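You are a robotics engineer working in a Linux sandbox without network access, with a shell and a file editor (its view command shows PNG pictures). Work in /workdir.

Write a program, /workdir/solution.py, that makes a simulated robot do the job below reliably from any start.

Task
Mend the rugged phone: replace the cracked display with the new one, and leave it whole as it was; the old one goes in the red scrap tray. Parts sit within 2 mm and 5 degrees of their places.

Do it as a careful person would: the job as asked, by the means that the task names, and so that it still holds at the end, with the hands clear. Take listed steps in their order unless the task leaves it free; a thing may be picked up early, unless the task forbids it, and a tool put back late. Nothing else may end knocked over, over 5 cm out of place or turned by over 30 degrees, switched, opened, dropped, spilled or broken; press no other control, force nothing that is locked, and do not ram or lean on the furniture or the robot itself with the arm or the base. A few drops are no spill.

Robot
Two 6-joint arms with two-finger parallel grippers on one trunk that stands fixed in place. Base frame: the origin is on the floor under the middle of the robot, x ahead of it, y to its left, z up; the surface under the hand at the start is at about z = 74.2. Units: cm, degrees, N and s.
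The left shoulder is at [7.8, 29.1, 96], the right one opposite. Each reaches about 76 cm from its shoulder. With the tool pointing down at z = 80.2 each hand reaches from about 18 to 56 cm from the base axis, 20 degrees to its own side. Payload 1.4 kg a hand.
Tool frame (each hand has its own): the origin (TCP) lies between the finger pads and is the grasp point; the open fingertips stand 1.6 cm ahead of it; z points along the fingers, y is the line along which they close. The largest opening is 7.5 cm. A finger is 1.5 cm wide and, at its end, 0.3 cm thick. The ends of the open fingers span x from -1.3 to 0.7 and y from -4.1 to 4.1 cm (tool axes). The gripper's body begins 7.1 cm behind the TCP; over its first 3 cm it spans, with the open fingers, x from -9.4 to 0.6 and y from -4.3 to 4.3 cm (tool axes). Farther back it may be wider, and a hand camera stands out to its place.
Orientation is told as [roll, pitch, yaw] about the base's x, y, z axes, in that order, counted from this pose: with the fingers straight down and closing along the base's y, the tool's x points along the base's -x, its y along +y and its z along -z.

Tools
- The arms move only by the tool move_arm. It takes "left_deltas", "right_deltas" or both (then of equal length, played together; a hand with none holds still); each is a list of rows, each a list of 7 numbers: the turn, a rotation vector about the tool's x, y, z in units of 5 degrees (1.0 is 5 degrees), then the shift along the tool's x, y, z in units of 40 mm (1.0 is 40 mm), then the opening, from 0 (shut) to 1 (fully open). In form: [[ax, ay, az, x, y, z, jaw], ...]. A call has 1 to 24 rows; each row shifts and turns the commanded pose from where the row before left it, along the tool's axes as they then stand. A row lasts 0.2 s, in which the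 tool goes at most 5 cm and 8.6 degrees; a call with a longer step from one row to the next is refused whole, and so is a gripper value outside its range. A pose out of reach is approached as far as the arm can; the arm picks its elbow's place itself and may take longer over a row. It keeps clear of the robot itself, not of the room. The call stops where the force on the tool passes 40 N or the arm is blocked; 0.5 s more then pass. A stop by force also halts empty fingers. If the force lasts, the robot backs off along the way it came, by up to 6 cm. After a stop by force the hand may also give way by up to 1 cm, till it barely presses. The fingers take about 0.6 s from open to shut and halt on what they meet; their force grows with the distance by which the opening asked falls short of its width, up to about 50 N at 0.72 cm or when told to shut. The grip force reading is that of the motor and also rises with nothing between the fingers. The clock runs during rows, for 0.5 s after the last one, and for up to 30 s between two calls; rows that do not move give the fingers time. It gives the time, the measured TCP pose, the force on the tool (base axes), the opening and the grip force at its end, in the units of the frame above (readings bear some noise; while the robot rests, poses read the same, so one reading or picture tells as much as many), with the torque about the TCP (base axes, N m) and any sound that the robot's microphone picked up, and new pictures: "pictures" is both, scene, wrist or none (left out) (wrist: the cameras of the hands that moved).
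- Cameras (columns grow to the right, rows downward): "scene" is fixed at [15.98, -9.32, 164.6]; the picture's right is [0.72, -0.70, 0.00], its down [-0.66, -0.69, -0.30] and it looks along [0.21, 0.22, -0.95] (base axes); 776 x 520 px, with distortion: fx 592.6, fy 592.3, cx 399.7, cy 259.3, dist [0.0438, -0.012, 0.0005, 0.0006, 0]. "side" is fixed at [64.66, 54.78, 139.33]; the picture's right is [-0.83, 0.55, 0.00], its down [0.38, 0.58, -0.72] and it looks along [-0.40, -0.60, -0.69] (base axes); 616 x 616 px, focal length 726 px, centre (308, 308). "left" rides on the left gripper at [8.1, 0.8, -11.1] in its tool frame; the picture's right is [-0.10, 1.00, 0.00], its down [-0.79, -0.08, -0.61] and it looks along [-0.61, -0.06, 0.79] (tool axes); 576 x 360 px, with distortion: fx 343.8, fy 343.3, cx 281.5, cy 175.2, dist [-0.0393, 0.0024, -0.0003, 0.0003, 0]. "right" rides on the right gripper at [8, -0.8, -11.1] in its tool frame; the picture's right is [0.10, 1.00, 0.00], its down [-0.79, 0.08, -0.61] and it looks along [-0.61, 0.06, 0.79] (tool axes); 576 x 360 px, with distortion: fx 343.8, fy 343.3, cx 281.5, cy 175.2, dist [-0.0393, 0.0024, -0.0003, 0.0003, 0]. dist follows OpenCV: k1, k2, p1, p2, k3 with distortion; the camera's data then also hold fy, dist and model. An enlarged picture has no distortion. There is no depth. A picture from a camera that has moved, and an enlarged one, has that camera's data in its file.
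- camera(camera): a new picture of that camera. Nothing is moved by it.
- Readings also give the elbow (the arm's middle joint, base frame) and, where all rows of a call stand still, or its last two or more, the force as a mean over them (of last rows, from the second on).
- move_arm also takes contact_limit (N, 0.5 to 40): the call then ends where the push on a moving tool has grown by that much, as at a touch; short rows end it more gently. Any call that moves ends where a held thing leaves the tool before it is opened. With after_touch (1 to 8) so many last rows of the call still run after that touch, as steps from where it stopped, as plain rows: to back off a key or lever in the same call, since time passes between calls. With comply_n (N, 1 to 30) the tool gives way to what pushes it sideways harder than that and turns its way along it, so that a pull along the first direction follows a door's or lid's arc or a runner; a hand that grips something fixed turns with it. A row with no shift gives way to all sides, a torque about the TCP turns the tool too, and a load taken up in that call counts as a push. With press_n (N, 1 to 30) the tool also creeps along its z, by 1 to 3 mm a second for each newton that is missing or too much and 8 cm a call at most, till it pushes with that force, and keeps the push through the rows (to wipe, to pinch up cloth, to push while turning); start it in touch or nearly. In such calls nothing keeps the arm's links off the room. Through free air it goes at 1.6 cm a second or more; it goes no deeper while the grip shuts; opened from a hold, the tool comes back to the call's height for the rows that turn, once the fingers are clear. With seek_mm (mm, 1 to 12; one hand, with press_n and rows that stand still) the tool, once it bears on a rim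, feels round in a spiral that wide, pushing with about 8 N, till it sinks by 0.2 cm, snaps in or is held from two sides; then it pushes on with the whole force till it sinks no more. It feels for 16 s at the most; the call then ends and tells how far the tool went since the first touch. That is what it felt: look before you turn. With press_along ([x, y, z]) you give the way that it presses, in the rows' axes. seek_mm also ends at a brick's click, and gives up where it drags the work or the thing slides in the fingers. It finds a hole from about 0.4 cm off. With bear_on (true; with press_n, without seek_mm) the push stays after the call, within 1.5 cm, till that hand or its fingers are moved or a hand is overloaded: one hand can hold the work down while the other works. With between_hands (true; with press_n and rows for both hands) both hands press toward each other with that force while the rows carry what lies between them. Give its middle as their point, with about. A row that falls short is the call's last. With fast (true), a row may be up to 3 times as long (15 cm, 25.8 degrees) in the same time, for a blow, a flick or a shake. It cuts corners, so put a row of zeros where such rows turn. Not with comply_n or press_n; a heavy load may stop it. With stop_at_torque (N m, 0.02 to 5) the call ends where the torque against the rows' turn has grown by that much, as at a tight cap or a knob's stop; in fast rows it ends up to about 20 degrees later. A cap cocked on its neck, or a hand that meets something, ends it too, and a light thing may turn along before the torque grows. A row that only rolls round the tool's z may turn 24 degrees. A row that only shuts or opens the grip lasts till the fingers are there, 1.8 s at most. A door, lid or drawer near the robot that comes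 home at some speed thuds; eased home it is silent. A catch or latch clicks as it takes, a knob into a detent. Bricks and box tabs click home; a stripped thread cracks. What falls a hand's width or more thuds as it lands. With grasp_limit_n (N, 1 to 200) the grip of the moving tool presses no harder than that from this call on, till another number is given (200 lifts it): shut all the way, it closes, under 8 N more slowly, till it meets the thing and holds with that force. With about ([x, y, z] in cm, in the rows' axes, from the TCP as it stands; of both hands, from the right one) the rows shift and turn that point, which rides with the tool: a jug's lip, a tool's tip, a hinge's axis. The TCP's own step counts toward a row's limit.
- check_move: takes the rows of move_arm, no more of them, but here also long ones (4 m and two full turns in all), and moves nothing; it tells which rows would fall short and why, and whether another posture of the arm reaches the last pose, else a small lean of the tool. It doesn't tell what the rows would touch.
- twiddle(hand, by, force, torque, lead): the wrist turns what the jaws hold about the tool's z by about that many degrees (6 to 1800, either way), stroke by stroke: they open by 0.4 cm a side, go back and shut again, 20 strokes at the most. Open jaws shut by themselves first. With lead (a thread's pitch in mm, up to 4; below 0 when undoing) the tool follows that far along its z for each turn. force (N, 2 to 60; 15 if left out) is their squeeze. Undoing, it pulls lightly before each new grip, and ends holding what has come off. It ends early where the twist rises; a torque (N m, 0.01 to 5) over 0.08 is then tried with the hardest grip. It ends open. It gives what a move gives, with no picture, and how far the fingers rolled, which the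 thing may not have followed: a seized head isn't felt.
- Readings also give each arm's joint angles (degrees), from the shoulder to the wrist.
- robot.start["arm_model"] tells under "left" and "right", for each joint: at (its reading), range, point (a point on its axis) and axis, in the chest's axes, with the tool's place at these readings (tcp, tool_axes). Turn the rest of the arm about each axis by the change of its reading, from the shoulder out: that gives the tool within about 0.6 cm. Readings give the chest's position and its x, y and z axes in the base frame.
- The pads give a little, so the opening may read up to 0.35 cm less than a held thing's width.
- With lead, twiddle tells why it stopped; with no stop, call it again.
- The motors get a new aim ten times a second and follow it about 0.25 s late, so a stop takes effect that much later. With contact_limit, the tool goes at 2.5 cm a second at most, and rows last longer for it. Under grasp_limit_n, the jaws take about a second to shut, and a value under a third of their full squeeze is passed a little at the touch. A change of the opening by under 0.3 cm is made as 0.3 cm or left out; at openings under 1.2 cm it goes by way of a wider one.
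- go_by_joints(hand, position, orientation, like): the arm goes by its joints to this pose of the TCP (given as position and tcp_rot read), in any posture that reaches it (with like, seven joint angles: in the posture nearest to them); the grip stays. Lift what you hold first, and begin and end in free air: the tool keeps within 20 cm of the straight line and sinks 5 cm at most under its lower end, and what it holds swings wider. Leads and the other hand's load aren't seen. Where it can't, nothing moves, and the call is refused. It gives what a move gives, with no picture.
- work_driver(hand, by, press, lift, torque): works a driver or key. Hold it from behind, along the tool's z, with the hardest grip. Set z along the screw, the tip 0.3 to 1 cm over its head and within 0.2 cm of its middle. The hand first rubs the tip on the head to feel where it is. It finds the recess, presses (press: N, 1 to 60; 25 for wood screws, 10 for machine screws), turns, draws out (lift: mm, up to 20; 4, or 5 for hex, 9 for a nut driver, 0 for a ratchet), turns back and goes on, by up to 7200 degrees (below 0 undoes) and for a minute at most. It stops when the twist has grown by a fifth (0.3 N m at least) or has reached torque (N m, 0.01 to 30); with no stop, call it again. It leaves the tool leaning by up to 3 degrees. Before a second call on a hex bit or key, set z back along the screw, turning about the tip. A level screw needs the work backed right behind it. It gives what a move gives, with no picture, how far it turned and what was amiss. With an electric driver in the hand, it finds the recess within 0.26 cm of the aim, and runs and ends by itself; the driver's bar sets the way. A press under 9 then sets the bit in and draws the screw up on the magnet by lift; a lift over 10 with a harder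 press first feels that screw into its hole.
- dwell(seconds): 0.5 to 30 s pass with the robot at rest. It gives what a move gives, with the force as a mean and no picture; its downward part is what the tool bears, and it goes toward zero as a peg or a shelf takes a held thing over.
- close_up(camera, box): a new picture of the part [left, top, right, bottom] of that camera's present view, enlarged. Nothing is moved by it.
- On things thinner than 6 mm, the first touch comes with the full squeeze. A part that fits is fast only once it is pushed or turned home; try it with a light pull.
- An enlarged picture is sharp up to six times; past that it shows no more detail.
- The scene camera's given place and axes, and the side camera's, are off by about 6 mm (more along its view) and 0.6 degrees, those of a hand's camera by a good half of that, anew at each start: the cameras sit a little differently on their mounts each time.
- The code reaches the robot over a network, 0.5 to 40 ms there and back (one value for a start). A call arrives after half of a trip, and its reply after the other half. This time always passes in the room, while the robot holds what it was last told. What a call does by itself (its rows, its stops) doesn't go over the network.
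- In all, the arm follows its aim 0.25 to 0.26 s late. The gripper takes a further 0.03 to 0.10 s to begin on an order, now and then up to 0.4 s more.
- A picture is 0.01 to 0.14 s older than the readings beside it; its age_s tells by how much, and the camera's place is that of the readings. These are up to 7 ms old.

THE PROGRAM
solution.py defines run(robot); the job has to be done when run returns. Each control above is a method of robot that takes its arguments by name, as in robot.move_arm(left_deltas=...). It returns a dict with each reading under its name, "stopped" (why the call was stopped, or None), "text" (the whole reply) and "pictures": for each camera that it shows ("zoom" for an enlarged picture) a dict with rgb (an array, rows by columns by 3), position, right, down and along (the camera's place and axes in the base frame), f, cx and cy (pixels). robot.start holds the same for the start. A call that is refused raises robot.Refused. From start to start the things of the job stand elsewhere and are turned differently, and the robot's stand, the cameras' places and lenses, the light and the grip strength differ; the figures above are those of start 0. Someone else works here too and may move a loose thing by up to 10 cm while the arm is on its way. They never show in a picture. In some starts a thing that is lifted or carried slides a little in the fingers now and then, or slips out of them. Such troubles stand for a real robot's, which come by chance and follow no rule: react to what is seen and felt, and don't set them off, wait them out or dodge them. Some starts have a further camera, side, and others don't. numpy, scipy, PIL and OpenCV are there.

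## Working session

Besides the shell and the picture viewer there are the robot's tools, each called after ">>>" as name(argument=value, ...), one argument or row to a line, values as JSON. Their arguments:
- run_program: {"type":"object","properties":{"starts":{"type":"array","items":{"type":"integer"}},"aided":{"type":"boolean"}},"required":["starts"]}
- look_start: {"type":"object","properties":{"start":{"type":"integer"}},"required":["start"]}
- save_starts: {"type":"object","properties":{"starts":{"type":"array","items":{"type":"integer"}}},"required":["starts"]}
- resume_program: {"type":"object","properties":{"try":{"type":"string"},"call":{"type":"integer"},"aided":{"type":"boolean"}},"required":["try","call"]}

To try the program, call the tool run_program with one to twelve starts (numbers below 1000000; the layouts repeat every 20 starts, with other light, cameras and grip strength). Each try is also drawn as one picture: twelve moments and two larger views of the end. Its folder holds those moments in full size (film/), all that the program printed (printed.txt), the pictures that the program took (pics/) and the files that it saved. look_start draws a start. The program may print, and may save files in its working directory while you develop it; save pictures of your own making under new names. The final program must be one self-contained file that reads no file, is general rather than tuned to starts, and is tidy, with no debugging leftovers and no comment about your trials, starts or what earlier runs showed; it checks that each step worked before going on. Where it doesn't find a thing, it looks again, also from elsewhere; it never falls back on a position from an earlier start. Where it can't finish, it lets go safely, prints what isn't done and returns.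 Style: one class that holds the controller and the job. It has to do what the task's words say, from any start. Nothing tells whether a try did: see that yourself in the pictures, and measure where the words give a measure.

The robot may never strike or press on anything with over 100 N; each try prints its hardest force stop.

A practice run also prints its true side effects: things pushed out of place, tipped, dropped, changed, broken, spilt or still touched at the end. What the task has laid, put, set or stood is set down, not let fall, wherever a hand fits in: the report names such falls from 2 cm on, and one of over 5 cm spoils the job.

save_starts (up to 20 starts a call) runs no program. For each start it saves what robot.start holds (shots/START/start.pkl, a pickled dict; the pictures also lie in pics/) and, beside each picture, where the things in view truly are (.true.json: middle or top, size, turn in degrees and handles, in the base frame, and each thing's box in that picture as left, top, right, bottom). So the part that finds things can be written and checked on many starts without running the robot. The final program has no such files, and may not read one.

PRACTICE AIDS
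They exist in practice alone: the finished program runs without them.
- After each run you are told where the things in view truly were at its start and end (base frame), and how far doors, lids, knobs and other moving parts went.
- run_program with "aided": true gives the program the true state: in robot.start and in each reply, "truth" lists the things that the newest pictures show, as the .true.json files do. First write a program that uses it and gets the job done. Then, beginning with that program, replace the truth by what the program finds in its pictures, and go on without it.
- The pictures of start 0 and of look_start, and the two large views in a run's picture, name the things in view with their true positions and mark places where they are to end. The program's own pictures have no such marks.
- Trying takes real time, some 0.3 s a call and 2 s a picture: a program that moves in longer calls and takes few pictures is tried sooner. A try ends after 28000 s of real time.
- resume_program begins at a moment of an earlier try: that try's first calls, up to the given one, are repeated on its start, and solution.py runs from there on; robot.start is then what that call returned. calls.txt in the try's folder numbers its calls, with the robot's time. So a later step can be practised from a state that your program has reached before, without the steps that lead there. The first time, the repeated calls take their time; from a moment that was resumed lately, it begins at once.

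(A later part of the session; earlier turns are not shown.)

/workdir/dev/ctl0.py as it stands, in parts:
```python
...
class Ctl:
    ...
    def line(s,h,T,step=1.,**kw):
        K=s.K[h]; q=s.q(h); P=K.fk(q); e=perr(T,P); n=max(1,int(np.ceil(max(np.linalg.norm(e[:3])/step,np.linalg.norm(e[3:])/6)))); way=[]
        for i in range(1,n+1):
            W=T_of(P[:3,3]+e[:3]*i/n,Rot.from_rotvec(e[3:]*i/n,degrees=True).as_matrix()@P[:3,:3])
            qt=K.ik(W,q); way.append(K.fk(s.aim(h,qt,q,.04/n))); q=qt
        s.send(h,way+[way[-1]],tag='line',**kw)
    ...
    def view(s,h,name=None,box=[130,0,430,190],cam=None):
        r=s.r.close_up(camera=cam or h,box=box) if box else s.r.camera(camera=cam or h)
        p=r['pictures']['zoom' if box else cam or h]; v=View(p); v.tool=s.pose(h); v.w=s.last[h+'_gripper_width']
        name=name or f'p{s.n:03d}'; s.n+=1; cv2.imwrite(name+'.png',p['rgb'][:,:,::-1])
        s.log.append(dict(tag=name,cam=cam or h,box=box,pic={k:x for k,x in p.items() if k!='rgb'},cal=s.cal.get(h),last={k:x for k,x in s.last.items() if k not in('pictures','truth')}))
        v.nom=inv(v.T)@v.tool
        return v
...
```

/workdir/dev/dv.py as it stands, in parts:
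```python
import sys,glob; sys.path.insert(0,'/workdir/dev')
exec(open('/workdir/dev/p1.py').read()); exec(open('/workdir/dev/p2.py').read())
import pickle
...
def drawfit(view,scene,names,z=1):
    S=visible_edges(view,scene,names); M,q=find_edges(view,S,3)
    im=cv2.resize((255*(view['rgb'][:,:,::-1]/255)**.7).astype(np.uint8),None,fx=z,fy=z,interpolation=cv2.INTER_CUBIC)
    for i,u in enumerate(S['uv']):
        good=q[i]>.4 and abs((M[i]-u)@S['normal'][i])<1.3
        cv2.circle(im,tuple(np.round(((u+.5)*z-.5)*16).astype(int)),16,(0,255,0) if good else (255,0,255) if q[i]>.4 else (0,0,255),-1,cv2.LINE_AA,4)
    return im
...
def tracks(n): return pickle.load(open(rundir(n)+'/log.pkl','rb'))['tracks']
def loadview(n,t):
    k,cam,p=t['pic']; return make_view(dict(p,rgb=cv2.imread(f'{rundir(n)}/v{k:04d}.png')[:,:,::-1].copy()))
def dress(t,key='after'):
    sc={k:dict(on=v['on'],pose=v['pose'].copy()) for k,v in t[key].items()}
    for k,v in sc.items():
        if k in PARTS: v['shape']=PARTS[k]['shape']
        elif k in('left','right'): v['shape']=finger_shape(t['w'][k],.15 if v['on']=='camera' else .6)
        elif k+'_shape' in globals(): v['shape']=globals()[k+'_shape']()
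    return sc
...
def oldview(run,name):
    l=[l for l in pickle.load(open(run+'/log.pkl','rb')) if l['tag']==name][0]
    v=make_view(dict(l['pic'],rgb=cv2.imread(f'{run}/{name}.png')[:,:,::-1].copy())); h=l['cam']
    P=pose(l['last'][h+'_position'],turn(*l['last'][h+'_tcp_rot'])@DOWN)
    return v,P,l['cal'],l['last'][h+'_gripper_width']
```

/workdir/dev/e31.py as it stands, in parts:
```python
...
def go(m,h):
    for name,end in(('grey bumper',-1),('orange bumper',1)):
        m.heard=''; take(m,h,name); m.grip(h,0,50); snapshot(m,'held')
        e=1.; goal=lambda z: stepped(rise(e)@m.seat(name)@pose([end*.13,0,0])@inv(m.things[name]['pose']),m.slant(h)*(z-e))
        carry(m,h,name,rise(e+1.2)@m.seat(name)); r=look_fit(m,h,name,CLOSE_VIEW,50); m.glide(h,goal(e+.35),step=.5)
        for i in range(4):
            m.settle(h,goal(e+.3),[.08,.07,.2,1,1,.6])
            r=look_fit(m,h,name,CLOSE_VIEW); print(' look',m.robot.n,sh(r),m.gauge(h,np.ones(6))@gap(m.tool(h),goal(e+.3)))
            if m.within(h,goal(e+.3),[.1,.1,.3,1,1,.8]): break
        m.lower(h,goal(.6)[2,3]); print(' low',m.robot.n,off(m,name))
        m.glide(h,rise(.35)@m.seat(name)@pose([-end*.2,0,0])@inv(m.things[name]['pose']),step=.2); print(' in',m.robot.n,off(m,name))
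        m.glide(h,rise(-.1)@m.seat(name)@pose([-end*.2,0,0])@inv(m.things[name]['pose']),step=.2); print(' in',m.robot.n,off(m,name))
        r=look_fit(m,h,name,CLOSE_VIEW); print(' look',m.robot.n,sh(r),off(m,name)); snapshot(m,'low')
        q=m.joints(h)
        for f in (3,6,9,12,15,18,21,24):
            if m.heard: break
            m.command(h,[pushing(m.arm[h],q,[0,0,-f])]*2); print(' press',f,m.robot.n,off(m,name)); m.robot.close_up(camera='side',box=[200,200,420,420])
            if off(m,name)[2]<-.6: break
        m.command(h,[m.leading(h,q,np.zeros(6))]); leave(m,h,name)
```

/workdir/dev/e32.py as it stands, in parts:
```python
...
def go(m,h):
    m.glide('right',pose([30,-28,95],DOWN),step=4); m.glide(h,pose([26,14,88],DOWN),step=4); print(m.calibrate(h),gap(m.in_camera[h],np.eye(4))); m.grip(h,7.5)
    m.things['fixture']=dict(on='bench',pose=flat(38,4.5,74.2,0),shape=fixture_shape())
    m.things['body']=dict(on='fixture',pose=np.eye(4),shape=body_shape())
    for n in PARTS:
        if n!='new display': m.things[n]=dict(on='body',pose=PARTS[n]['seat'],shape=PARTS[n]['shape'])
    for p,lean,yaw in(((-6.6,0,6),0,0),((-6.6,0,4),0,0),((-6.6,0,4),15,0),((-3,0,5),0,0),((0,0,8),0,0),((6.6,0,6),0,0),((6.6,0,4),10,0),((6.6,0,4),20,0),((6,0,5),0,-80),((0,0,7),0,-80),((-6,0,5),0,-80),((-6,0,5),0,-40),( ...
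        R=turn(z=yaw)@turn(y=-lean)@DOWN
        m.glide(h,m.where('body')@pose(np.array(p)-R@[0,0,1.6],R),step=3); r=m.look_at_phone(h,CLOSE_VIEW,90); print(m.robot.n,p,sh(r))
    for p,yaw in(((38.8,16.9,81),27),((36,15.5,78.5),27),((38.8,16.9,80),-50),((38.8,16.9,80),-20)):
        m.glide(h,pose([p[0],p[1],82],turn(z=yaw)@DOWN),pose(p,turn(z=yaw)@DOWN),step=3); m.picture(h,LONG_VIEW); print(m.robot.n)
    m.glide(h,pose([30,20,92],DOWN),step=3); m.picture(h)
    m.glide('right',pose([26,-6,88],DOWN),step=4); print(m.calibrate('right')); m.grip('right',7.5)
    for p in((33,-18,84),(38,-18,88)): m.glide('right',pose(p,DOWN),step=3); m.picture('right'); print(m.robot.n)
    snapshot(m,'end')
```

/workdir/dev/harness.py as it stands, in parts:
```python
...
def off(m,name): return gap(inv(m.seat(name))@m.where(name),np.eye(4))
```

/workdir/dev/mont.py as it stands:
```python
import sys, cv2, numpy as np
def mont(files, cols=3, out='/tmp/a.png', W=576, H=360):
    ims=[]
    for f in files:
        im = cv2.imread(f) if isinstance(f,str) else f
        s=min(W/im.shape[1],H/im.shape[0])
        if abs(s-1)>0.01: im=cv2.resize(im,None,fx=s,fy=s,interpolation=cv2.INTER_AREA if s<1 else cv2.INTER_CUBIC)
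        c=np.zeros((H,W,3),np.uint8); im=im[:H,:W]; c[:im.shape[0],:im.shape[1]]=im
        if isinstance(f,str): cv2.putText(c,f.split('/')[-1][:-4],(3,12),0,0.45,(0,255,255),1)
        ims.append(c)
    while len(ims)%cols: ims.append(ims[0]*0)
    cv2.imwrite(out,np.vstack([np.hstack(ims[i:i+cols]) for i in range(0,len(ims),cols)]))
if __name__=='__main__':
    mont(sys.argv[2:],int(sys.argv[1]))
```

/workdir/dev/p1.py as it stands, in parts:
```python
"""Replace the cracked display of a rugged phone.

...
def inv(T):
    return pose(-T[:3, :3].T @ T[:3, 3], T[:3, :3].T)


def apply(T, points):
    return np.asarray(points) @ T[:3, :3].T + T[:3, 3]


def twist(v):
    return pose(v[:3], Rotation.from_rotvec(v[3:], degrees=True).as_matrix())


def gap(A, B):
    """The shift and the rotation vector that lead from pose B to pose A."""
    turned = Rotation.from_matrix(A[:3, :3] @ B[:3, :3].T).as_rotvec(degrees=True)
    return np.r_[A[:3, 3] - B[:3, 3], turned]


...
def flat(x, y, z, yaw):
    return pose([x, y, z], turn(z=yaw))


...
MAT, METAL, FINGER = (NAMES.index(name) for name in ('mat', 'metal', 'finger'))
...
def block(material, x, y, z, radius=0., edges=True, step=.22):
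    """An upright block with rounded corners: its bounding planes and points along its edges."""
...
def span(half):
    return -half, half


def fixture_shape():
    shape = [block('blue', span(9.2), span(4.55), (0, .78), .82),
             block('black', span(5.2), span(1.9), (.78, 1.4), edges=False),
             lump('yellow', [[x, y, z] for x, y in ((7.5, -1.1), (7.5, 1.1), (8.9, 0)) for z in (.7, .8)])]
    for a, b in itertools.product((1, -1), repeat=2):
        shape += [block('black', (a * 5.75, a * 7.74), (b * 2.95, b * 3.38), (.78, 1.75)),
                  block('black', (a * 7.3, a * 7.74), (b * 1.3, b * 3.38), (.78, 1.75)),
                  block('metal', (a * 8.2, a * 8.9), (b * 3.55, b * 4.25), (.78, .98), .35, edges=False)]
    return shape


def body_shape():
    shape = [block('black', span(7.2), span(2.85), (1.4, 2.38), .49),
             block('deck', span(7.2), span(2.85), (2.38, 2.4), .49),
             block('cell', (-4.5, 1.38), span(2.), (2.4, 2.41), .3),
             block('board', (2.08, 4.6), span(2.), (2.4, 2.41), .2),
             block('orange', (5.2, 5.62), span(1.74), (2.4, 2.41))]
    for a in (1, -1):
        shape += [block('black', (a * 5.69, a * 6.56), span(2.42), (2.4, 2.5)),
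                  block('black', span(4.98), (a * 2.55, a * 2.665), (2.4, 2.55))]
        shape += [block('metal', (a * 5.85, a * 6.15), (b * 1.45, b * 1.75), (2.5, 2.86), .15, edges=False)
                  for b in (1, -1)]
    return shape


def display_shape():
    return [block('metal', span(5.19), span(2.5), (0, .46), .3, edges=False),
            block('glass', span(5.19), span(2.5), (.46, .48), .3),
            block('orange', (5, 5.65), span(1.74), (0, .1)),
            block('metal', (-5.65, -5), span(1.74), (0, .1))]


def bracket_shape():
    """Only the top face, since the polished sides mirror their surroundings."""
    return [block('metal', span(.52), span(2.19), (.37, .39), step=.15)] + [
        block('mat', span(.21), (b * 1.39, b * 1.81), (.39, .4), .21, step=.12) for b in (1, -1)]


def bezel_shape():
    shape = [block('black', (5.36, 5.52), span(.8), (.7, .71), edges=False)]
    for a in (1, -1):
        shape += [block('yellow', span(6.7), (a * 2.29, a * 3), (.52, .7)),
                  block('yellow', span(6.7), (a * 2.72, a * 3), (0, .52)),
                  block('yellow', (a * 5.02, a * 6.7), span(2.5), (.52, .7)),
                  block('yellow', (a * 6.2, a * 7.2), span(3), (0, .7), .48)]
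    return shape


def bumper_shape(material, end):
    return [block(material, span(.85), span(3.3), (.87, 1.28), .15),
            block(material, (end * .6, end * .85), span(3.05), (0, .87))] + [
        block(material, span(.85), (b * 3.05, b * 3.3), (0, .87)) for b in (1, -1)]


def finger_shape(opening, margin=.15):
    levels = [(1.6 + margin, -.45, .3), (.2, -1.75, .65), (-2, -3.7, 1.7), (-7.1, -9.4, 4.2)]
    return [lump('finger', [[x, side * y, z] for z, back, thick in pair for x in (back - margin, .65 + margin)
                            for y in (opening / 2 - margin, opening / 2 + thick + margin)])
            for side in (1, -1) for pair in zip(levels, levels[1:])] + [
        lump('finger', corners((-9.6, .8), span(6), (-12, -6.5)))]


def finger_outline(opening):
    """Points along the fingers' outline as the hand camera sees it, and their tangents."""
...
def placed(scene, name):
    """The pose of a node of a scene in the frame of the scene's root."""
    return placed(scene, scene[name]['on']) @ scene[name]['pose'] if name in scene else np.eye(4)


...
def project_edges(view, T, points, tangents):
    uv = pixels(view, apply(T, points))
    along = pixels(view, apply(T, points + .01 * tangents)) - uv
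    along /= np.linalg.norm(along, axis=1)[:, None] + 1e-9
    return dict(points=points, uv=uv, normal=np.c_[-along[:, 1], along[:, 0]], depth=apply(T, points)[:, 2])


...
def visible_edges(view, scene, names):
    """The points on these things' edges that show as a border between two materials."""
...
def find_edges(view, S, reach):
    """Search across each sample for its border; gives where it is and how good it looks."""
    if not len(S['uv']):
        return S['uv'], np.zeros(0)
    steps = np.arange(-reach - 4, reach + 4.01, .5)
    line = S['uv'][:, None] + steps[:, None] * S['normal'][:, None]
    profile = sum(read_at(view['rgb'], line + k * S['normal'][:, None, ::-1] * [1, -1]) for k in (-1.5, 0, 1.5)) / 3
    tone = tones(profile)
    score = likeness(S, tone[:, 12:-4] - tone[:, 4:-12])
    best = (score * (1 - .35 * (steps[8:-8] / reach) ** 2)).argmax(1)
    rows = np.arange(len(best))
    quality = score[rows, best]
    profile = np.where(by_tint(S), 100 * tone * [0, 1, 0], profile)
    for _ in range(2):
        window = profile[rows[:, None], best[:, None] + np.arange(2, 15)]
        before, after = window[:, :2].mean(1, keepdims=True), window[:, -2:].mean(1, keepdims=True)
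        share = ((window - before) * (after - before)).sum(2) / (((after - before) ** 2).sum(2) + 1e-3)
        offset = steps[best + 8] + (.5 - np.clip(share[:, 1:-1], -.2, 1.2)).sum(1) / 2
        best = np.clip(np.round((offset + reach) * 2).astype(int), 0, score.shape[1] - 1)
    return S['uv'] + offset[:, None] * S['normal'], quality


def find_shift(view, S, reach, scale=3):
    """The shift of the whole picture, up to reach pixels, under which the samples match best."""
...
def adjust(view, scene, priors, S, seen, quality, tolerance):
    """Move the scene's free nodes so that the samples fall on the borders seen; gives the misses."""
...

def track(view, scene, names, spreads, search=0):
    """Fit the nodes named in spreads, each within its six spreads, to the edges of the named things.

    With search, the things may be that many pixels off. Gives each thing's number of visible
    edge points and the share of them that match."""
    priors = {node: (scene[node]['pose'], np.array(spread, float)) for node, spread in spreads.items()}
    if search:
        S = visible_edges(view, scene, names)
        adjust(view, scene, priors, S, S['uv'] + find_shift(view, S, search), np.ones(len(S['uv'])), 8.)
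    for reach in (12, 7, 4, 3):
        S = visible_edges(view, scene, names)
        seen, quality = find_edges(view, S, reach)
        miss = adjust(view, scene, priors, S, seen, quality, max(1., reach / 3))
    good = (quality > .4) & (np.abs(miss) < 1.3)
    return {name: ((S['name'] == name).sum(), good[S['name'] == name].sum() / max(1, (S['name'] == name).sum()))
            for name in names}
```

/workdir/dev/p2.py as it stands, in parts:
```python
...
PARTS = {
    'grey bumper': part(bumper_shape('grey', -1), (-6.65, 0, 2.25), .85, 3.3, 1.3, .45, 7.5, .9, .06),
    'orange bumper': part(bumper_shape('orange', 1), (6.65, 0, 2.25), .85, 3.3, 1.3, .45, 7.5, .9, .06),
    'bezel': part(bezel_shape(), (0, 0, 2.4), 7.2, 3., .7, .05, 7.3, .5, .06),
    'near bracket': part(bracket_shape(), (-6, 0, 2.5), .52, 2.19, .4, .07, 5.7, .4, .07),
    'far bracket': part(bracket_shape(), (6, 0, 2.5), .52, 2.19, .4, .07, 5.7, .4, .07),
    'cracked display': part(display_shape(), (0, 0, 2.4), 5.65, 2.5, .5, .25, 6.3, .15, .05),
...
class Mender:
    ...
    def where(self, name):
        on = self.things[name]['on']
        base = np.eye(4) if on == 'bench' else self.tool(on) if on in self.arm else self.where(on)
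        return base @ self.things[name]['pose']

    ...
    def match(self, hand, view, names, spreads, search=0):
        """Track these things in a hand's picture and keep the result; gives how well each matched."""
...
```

```bash
cd /workdir; ls runs/*/cal*.png; cat > dev/tcal.py <<'E'
from dv import *
def cal(view,read,w):
    scene = {'h': dict(on='camera', pose=inv(view['pose']) @ read)}
    priors = {'h': (scene['h']['pose'], np.array([.5, .5, .5, .3, .3, .3]))}
    points, tangents = finger_outline(w); T0=scene['h']['pose']
    for reach in (45, 12, 7, 4, 3):
        S = project_edges(view, scene['h']['pose'], points, tangents)
        S.update(name=np.full(len(points), 'h'), a=np.full(len(points), FINGER), b=np.zeros(len(points), int))
        if reach > 12:
            seen, quality = S['uv'] + find_shift(view, S, reach), np.ones(len(points))
        else:
            seen, quality = find_edges(view, S, reach)
        miss = adjust(view, scene, priors, S, seen, quality, min(8, max(1, reach / 3)))
    im=(255*(view['rgb'][:,:,::-1]/255)**.7).astype(np.uint8).copy()
    for u,n,q in zip(S['uv'],S['normal'],quality):
        cv2.line(im,tuple(u.round().astype(int)),tuple((u+8*n).round().astype(int)),(0,255,0) if q>.4 else (0,0,255))
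    return scene['h']['pose'],((quality > .4) & (np.abs(miss) < 1.3)).mean(),im,T0
if __name__=='__main__':
  ims=[]
  for r in sorted(glob.glob('/workdir/runs/*/calleft.png')):
    try: v,P,C,w=oldview(r[:-12],'calleft')
    except Exception as e: print(r,e); continue
    T,s,im,T0=cal(v,P,w); print(r,s,gap(inv(T0)@T,np.eye(4))); ims.append(im)
  mont(ims[-4:],2)
E
rm -f /tmp/a.png; python3 dev/tcal.py
```

```text
runs/011_start15/calleft.png
runs/013_start15/calleft.png
runs/014_start15/calleft.png
runs/016_start15/calleft.png
runs/017_start15/calleft.png
runs/018_start15/calleft.png
runs/019_start15/calleft.png
runs/020_start15/calleft.png
/workdir/runs/011_start15/calleft.png 0.96875 [ 0.19 -0.21 -0.14  0.12  0.01 -0.04]
/workdir/runs/013_start15/calleft.png 0.9375 [ 0.2  -0.2  -0.16  0.13  0.01 -0.04]
/workdir/runs/014_start15/calleft.png 0.921875 [ 0.19 -0.24 -0.18  0.1   0.01 -0.02]
/workdir/runs/016_start15/calleft.png 0.9375 [ 0.22 -0.21 -0.16  0.12  0.01 -0.04]
/workdir/runs/017_start15/calleft.png 0.9375 [ 0.22 -0.21 -0.16  0.12  0.01 -0.04]
/workdir/runs/018_start15/calleft.png 0.9375 [ 0.22 -0.21 -0.16  0.12  0.01 -0.04]
/workdir/runs/019_start15/calleft.png 0.921875 [ 0.19 -0.24 -0.18  0.1   0.01 -0.02]
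/workdir/runs/020_start15/calleft.png 0.984375 [ 0.22 -0.22 -0.15  0.13  0.01 -0.05]
```

View /tmp/a.png

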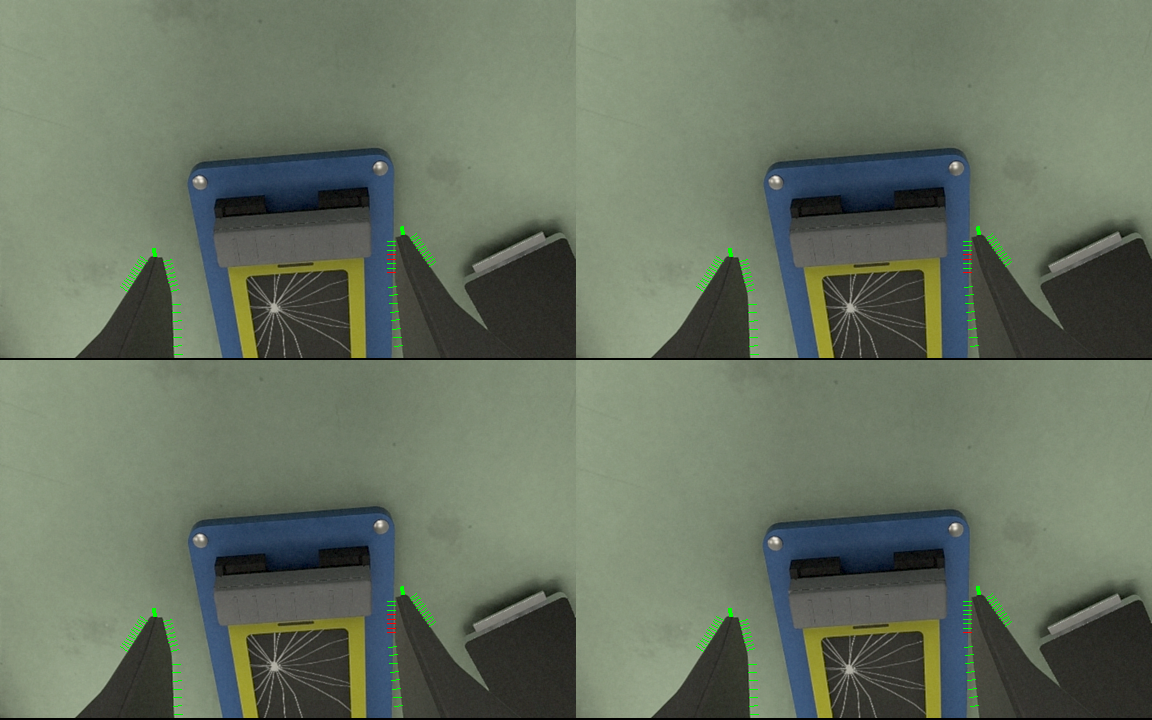

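```bash
cd /workdir; rm -f /tmp/a.png; python3 - <<'E'
import sys; sys.path.insert(0,'dev')
from mont import mont
import cv2,numpy as np
g=lambda n:(255*(cv2.imread(f'runs/032_start35/v{n:04d}.png')/255.)**.65).astype(np.uint8)
mont([g(n) for n in (9,19,23,27,29,31)],2,W=864,H=537)
E
```

```text
(no output)
```

View /tmp/a.png

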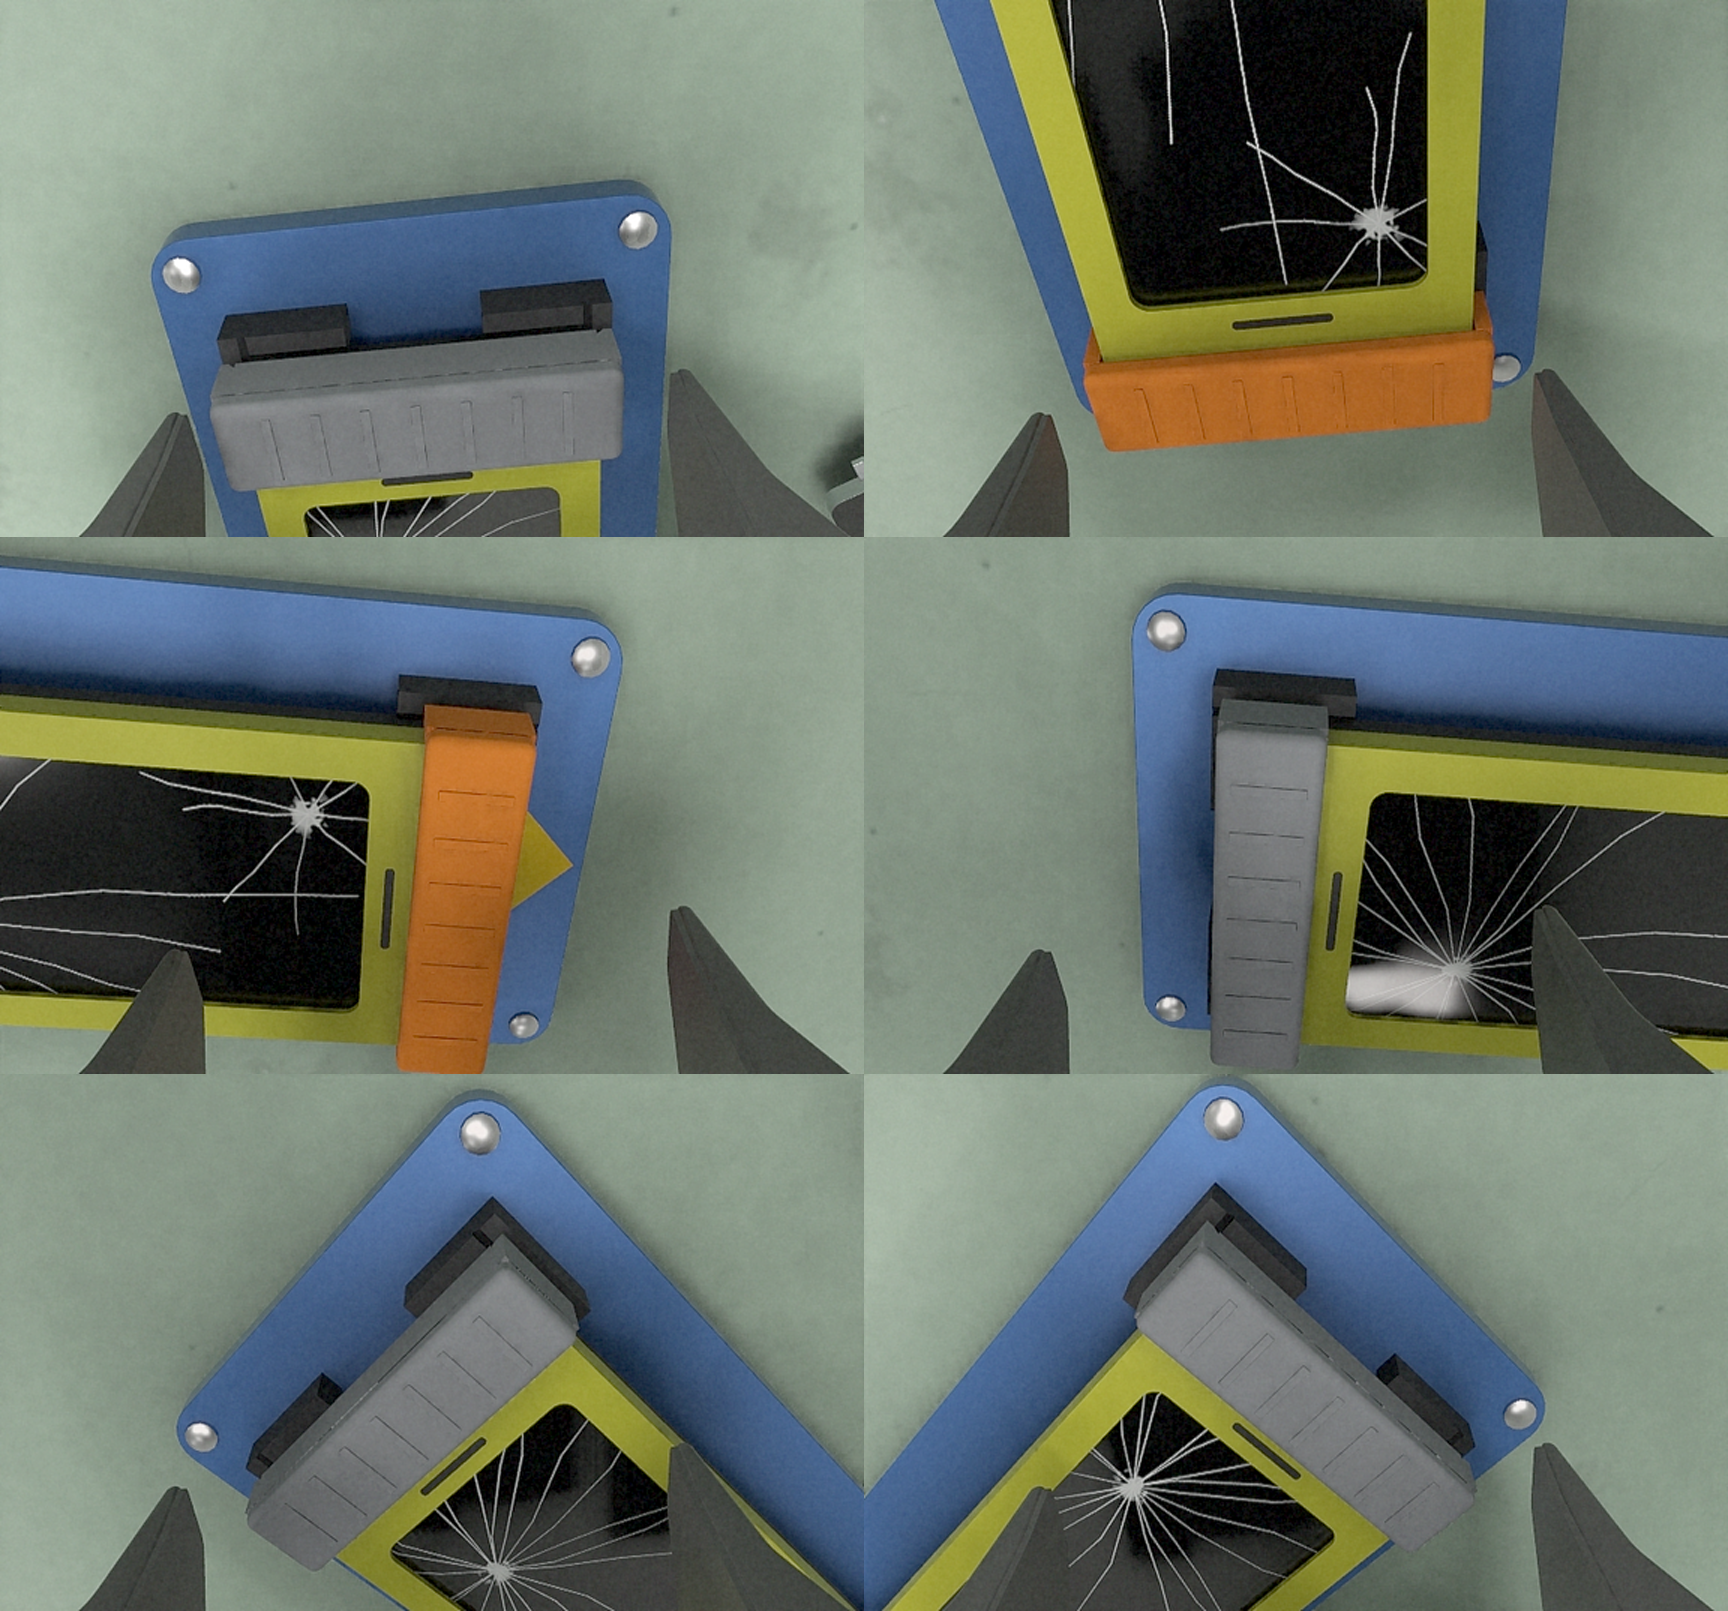

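```bash
cd /workdir; python3 - <<'E'
import re
s=open('dev/p1.py').read()
old=s[s.index('def bezel_shape'):s.index('def finger_shape')]
new='''def bezel_shape():
    shape = []
    for a in (1, -1):
        shape += [block('yellow', span(6.7), (a * 2.29, a * 3.), (.52, .7)),
                  block('yellow', span(6.7), (a * 2.72, a * 3.), (0, .52)),
                  block('yellow', (a * 5.02, a * 6.7), span(2.5), (.52, .7)),
                  block('yellow', (a * 6.2, a * 7.2), span(3.), (0, .7), .48),
                  block('black', (a * 5.36, a * 5.52), span(.8), (.7, .72), edges=False)]
    return shape


def bumper_shape(material, end):
    return [block(material, span(.82), span(3.27), (.87, 1.28), .15),
            block(material, (end * .6, end * .85), span(3.05), (0, .87))] + [
        block(material, (-end * .84, end * .85), (b * 3.05, b * 3.3), (0, .87)) for b in (1, -1)]


'''
open('dev/p1.py','w').write(s.replace(old,new))
E
cat > dev/ba.py <<'E'
"""bundle adjustment of the numbers in the shape functions"""
from dv import *
import re,inspect
from scipy.spatial import cKDTree
SRC=open('/workdir/dev/p1.py').read()
FUN={'fixture':'fixture_shape()','body':'body_shape()','bezel':'bezel_shape()','grey bumper':"bumper_shape('grey',-1)",'orange bumper':"bumper_shape('orange',1)",
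     'near bracket':'bracket_shape()','far bracket':'bracket_shape()','cracked display':'display_shape()','new display':'display_shape()','tray':'tray_shape()','rest':'rest_shape()'}
keys=[];P=[];code={}
for f in sorted({v.split('(')[0] for v in FUN.values()}):
    m=re.search(r'def %s\(.*?\n\n\n'%f,SRC,re.S)
    if not m: continue
    def sub(x):
        k=(f,x.group(0))
        if k not in keys: keys.append(k); P.append(float(x.group(0)))
        return f'P[{keys.index(k)}]'
    exec(re.sub(r'(?<![\w=.])(\d+\.\d*|\.\d+)',sub,m.group(0)))
SEAT={}
for n,p in PARTS.items():
    g=n.split()[-1]
    for ax in((0,2) if abs(p['seat'][0,3])>1 else (2,)):
        k=('seat',g+'xyz'[ax])
        if k not in keys: keys.append(k); P.append(abs(p['seat'][ax,3]))
        SEAT.setdefault(n,[]).append((keys.index(k),ax,np.sign(p['seat'][ax,3])))
P=np.array(P); P0=P.copy(); SIG=np.full(len(P),.06)
for k,s in {('body_shape','7.2'):.005,('body_shape','2.85'):.005,('body_shape','2.4'):.02,('bezel_shape','3.'):.01,('display_shape','2.5'):.01,('bumper_shape','3.3'):.015}.items():
    if k in keys: SIG[keys.index(k)]=s
def pts(n): return np.concatenate([s['points'] for s in eval(FUN[n])])
def seat(n):
    T=np.eye(4)
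    for i,ax,sg in SEAT[n]: T[ax,3]=sg*P[i]
    return T
def derivs(n):
    p=pts(n); D={}
    for i,k in enumerate(keys):
        if k[0]!=FUN[n].split('(')[0]: continue
        for e in(1e-4,-1e-4):
            P[i]+=e; q=pts(n); P[i]-=e
            if q.shape==p.shape:
                if np.abs(q-p).max()>0: D[i]=(q-p)/e
                break
    return cKDTree(p),D
def carried(sc,name,node): return name==node or name in sc and carried(sc,sc[name]['on'],node)
def solve(V,iters=6,reaches=(7,5,4,3,3,3)):
    """V: list of dict(view,sc,names,free={node:spread},seated=[names])"""
    for v in V: v['start']={n:v['sc'][n]['pose'].copy() for n in v['free']}
    for it in range(iters):
        names={n for v in V for n in v['sc'] if n in FUN}; SH={n:eval(FUN[n]) for n in names}; DV={n:derivs(n) for n in names}
        H=np.diag(1/SIG**2); g=(P-P0)/SIG**2; back=[]; good=tot=0
        for v in V:
            sc,view=v['sc'],v['view']
            for n in sc:
                if n in FUN: sc[n]['shape']=SH[n]
            for n in v['seated']: sc[n]['pose']=seat(n)@v.setdefault('dev',{}).setdefault(n,np.eye(4))
            S=visible_edges(view,sc,v['names']); seen,q=find_edges(view,S,reaches[it]); X=np.zeros_like(S['points'])
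            for n in v['names']: r=S['name']==n; X[r]=apply(placed(sc,n),S['points'][r])
            miss=((S['uv']-seen)*S['normal']).sum(1); d=X[:,2:]
            slope=np.c_[S['normal'],-(S['normal']*X[:,:2]/d).sum(1)]*view['f']/d
            A=np.zeros((len(X),len(P)))
            for n in v['names']:
                r=np.where(S['name']==n)[0]
                if not len(r): continue
                j=DV[n][0].query(S['points'][r])[1]; sl=slope[r]@placed(sc,n)[:3,:3]
                for i,D in DV[n][1].items(): A[r,i]+=(sl*D[j]).sum(1)
                if n in v['seated']:
                    for i,ax,sg in SEAT[n]: A[r,i]+=sg*sl[:,ax]
            B=[];dr=[]
            for node in v['free']:
                T=placed(sc,node); r=np.array([carried(sc,n,node) for n in S['name']],bool)
                B.append(np.c_[slope@T[:3,:3],np.radians(np.cross(X-T[:3,3],slope))@T[:3,:3]]*r[:,None])
                dr.append(gap(v['dev'][node] if node in v['seated'] else inv(v['start'][node])@sc[node]['pose'],np.eye(4)))
            B=np.hstack(B); F=1/np.concatenate(list(v['free'].values()))**2; tol=max(1,reaches[it]/3)
            w=(q>.4)*q/(1+(miss/tol)**2)**2/(1.5*tol)**2
            C=np.linalg.inv(B.T@(B*w[:,None])+np.diag(F)); E=A.T@(B*w[:,None]); b=B.T@(w*miss)+F*np.concatenate(dr)
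            H+=A.T@(A*w[:,None])-E@C@E.T; g+=A.T@(w*miss)-E@C@b; back.append((C,E,b))
            ok=(q>.4)&(np.abs(miss)<1.3); good+=ok.sum(); tot+=len(ok); v['share']={n:((S['name']==n).sum(),ok[S['name']==n].mean() if (S['name']==n).any() else 0) for n in v['names']}
        dP=-np.linalg.solve(H,g); P[:]=P+dP
        for v,(C,E,b) in zip(V,back):
            for node,s in zip(v['free'],(-C@(b+E.T@dP)).reshape(-1,6)):
                if node in v['seated']: v['dev'][node]=v['dev'][node]@twist(s)
                else: v['sc'][node]['pose']=v['sc'][node]['pose']@twist(s)
        print('iter',it,round(good/tot,3))
    sd=np.sqrt(np.diag(np.linalg.inv(H)))
    for f in dict.fromkeys(k[0] for k in keys):
        print(f,' '.join(f'{k[1]}{"="+format(P0[i],".2f") if f=="seat" else ""}>{P[i]:.3f}({sd[i]*1000:.0f})' for i,k in enumerate(keys) if k[0]==f and sd[i]<.9*SIG[i]))
def views(run,calls=None,intact=False,minshare=.55):
    T=tracks(run); V=[]
    for c in dict.fromkeys(t['pic'][0] for t in T):
        ts=[t for t in T if t['pic'][0]==c]
        if calls is not None and c not in calls or 'slack' not in ts[-1]['after']: continue
        r={}; [r.update(t['r']) for t in ts]; names=[n for n in r if r[n][0]>8]
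        if not names or sum(r[n][0]*r[n][1] for n in names)/sum(r[n][0] for n in names)<minshare: continue
        sc=dress(ts[-1]); free={'slack':np.array([.5,.5,.5,2,2,2])}; seated=[]
        for n in sc:
            if n=='body': free[n]=np.array([.03,.03,1e-3,1e-2,1e-2,.3])*(.1 if intact else 1); sc[n]['pose']=np.eye(4)
            elif n in PARTS and sc[n]['on']=='body':
                seated.append(n); free[n]=np.array([.03,.03,.003,.05,.05,.3])*(.1 if intact else 1)
            elif n in names and n!='fixture': free[n]=np.array([1,1,1e-3,1e-2,1e-2,5] if sc[n]['on']=='bench' else [.1,.05,.1,.5,1,1])
        V.append(dict(view=loadview(run,ts[0]),sc=sc,names=names,free=free,seated=seated,tag=(run,c)))
    return V
def draw(V,z=1,cols=3):
    ims=[]
    for v in V:
        im=drawfit(v['view'],v['sc'],v['names'],z); cv2.putText(im,str(v['tag']),(3,12),0,.45,(0,255,255),1); ims.append(im)
    mont(ims,cols,W=576*z,H=360*z)
E
cat > /tmp/b1.py <<'E'
import sys; sys.path.insert(0,'/workdir/dev')
from ba import *
V=views(32,intact=True)
for n in('in0','in1','in2','in3','in3z','in4','in5','in5z','in2z','in0z','in1z'):
    v,Pp,C,w=oldview('/workdir/runs/022_start15',n)
    sc={'tool':dict(on='camera',pose=C,shape=finger_shape(w)),'slack':dict(on='tool',pose=np.eye(4)),'fixture':dict(on='slack',pose=inv(Pp)@flat(38.1,4.8,74.2,-.7),shape=fixture_shape()),'body':dict(on='fixture',pose=np.eye(4),shape=body_shape())}
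    r=track(v,sc,['fixture','body'],dict(slack=[1,1,1,3,3,3],body=[.07,.07,.01,.05,.05,.5]),60)
    if r['body'][1]>.6: V.append(dict(view=v,sc=sc,names=['fixture','body'],free=dict(slack=np.array([.5,.5,.5,2,2,2]),body=np.array([.03,.03,1e-3,1e-2,1e-2,.3])),seated=[],tag=n))
print(len(V))
for r in(26,28,31):
    W=views(r); print(r,len(W)); V+=W[::2] if r!=31 else W
solve(V)
pickle.dump(([dict(v,view=None) for v in V]),open('/tmp/V.pkl','wb'))
draw([V[i] for i in(1,6,8,9,10,12)],1,3)
E
rm -f /tmp/a.png; time python3 /tmp/b1.py
```

```text
24
26 27
28 39
31 17
iter 0 0.684
iter 1 0.87
iter 2 0.891
iter 3 0.901
iter 4 0.894
iter 5 0.897
bezel_shape 6.7>6.678(15) 2.29>2.293(3) 3.>3.006(3) .52>0.631(17) .7>0.633(16) 5.02>4.973(7) 6.2>6.179(29) 7.2>7.207(35) .48>0.515(15)
body_shape 2.85>2.845(3) 1.4>1.386(11) 2.38>2.428(7) .49>0.504(6) 2.4>2.434(6) 1.74>1.719(32) 5.69>5.686(6) 6.56>6.555(5) 2.42>2.403(5) 2.5>2.568(11) 2.55>2.521(3) 2.665>2.665(3)
bracket_shape .52>0.524(4) 2.19>2.202(9) .39>0.386(30) .21>0.204(9) 1.39>1.392(8) 1.81>1.821(10) .4>0.391(31)
bumper_shape .82>0.843(4) 3.27>3.279(5) .87>0.971(20) 1.28>1.295(17) .15>0.183(17) .85>0.872(9) 3.05>3.061(13) .84>0.861(14) 3.3>3.301(7)
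display_shape 5.19>5.182(22) 2.5>2.509(6) .46>0.440(31) .3>0.283(31) 5.65>5.646(20) 1.74>1.719(8) .1>0.088(31)
fixture_shape 9.2>9.173(9) 4.55>4.536(5) .78>0.837(12) .82>0.782(10) 5.75>5.760(51) 7.74>7.726(7) 2.95>2.957(6) 3.38>3.383(5) 1.75>1.809(12) 7.3>7.297(9) 1.3>1.184(6)
seat bumperx=6.65>6.648(8) bumperz=2.25>2.277(20) bezelz=2.40>2.462(17) bracketx=6.00>6.009(26) bracketz=2.50>2.495(42) displayz=2.40>2.424(34)
real	0m12.995s
user	0m19.989s
sys	0m0.384s
```

View /tmp/a.png

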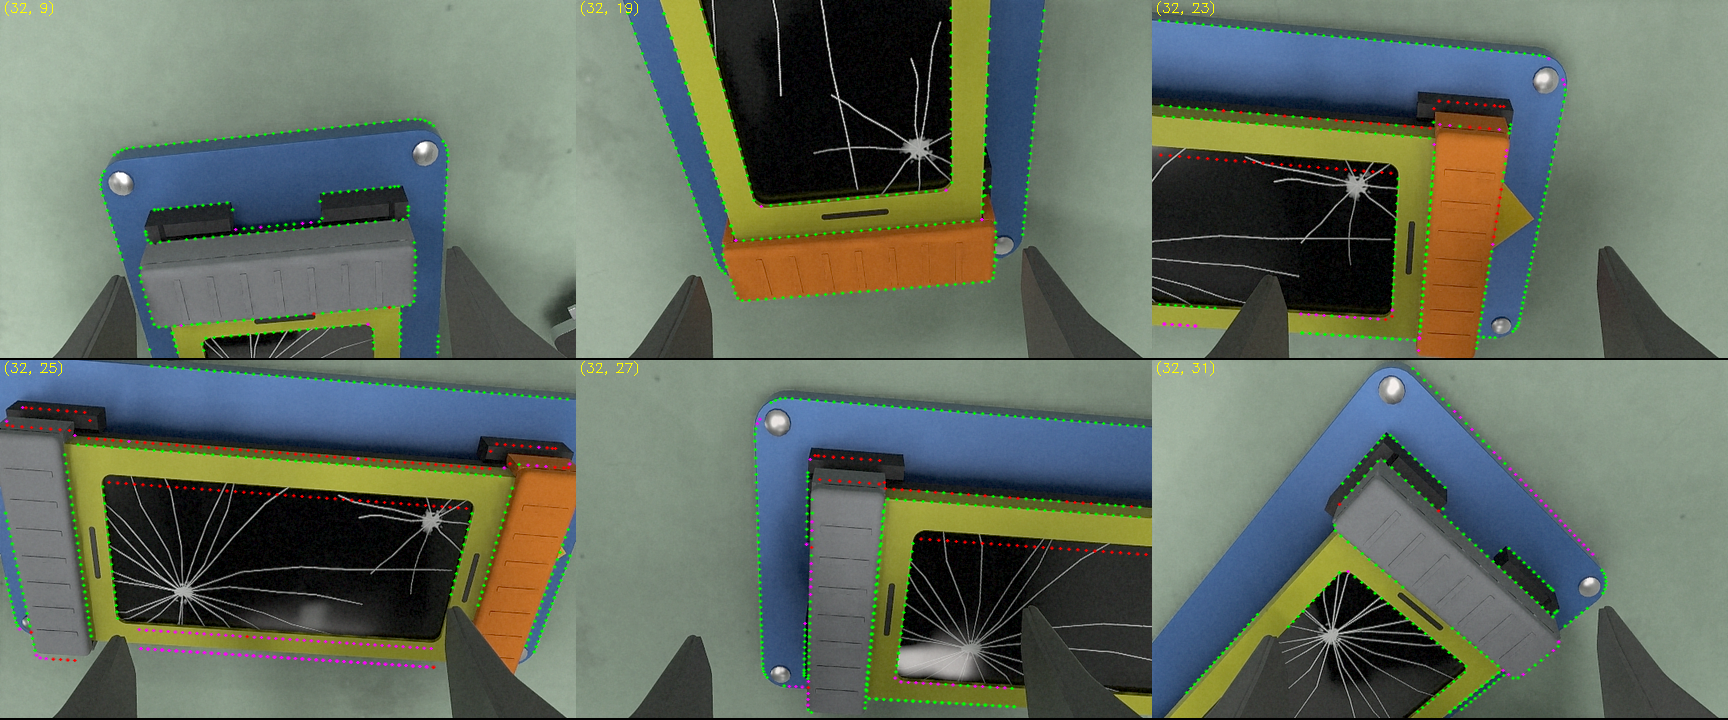

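```bash
cd /workdir; python3 - <<'E'
s=open('dev/p1.py').read()
old=s[s.index('def track('):]
new='''def track(view, scene, names, spreads, search=0):
    """Fit the nodes named in spreads, each within its six spreads, to the edges of the named things.

    With search, the things may be that many pixels off. Gives each thing's number of visible
    edge points and the share of them that match."""
    priors = {node: (scene[node]['pose'], np.array(spread, float)) for node, spread in spreads.items()}
    fits = []
    for attempt in range(3):
        S = visible_edges(view, scene, names)
        shift = find_shift(view, S, 21 if attempt else search)
        if attempt and np.abs(shift).max() < 4:
            break
        adjust(view, scene, priors, S, S['uv'] + shift, np.full(len(S['uv']), float(shift.any())), 8.)
        for reach in (12, 7, 4, 3)[bool(attempt):]:
            S = visible_edges(view, scene, names)
            seen, quality = find_edges(view, S, reach)
            miss = adjust(view, scene, priors, S, seen, quality, max(1., reach / 3))
        good = (quality > .4) & (np.abs(miss) < 1.3)
        fits.append((good, S['name'], {node: scene[node]['pose'] for node in priors}))
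        if good.sum() >= .88 * len(good):
            break
    good, owner, poses = max(fits, key=lambda fit: fit[0].sum() - .5 * len(fit[0]))
    for node in priors:
        scene[node]['pose'] = poses[node]
    return {name: ((owner == name).sum(), good[owner == name].sum() / max(1, (owner == name).sum())) for name in names}
'''
s=s.replace(old,new).replace("""    if not len(S['uv']):
        return np.zeros(2)
    small""","""    if not len(S['uv']) or not reach:
        return np.zeros(2)
    small""")
s=s.replace("""        adjust(view, scene, priors, S, S['uv'] + shift, np.full(len(S['uv']), float(shift.any())), 8.)
""","""        if shift.any():
            adjust(view, scene, priors, S, S['uv'] + shift, np.ones(len(S['uv'])), 8.)
""")
open('dev/p1.py','w').write(s)
E
cat > /tmp/t2.py <<'E'
import sys; sys.path.insert(0,'/workdir/dev')
from dv import *
import time
for t in tracks(32):
    sc=dress(t,'before'); v=loadview(32,t); t0=time.time(); r=track(v,sc,t['names'],t['spreads'],t['search'])
    print(t['pic'][0],round(time.time()-t0,2),' '.join(f"{k.split()[0][:4]}:{v[0]}/{v[1]:.2f}" for k,v in r.items() if v[0]))
E
python3 /tmp/t2.py
```

```text
7 0.22 fixt:147/0.96 body:11/0.00 grey:68/0.72 beze:93/0.87
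9 0.18 fixt:111/0.93 body:11/0.45 grey:76/0.61 beze:42/0.90
11 0.2 fixt:157/0.97 body:11/0.00 grey:77/0.61 beze:91/0.89
13 0.23 fixt:111/0.95 grey:78/0.79 beze:161/0.82
15 0.21 fixt:121/1.00 oran:33/0.94 beze:340/0.98
17 0.18 fixt:72/1.00 oran:48/0.98 beze:107/0.84
19 0.18 fixt:69/0.99 oran:74/0.97 beze:120/0.82
21 0.21 fixt:70/1.00 oran:73/0.88 beze:111/0.70
23 0.2 fixt:107/0.97 body:31/0.94 oran:91/0.90 beze:131/0.85
25 0.34 fixt:174/0.54 body:51/0.94 grey:61/0.97 oran:44/1.00 beze:216/0.79
27 0.24 fixt:134/0.80 body:31/0.94 grey:99/0.72 beze:128/0.88
29 0.22 fixt:121/0.50 body:10/0.00 grey:75/0.72 beze:52/0.87
31 0.22 fixt:145/0.84 grey:69/0.72 beze:52/0.81
```

```bash
cd /workdir; cat > /tmp/t2.py <<'E'
import sys; sys.path.insert(0,'/workdir/dev')
from dv import *
ims=[]
for t in tracks(32):
  if t['pic'][0] in(25,27,29):
    sc=dress(t,'before'); v=loadview(32,t); ims.append(drawfit(v,sc,t['names'],1)); r=track(v,sc,t['names'],t['spreads'],t['search'])
    ims.append(drawfit(v,sc,t['names'],1)); print(gap(sc['slack']['pose'],np.eye(4)))
mont(ims,2,W=864,H=540)
E
rm -f /tmp/a.png; python3 /tmp/t2.py
```

```text
[ 0.    0.01 -0.15  0.08  0.45 -0.04]
[ 0.02  0.01  0.01 -0.34 -0.07  0.07]
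[-0.   -0.   -0.05 -1.59  0.72 -0.34]
```

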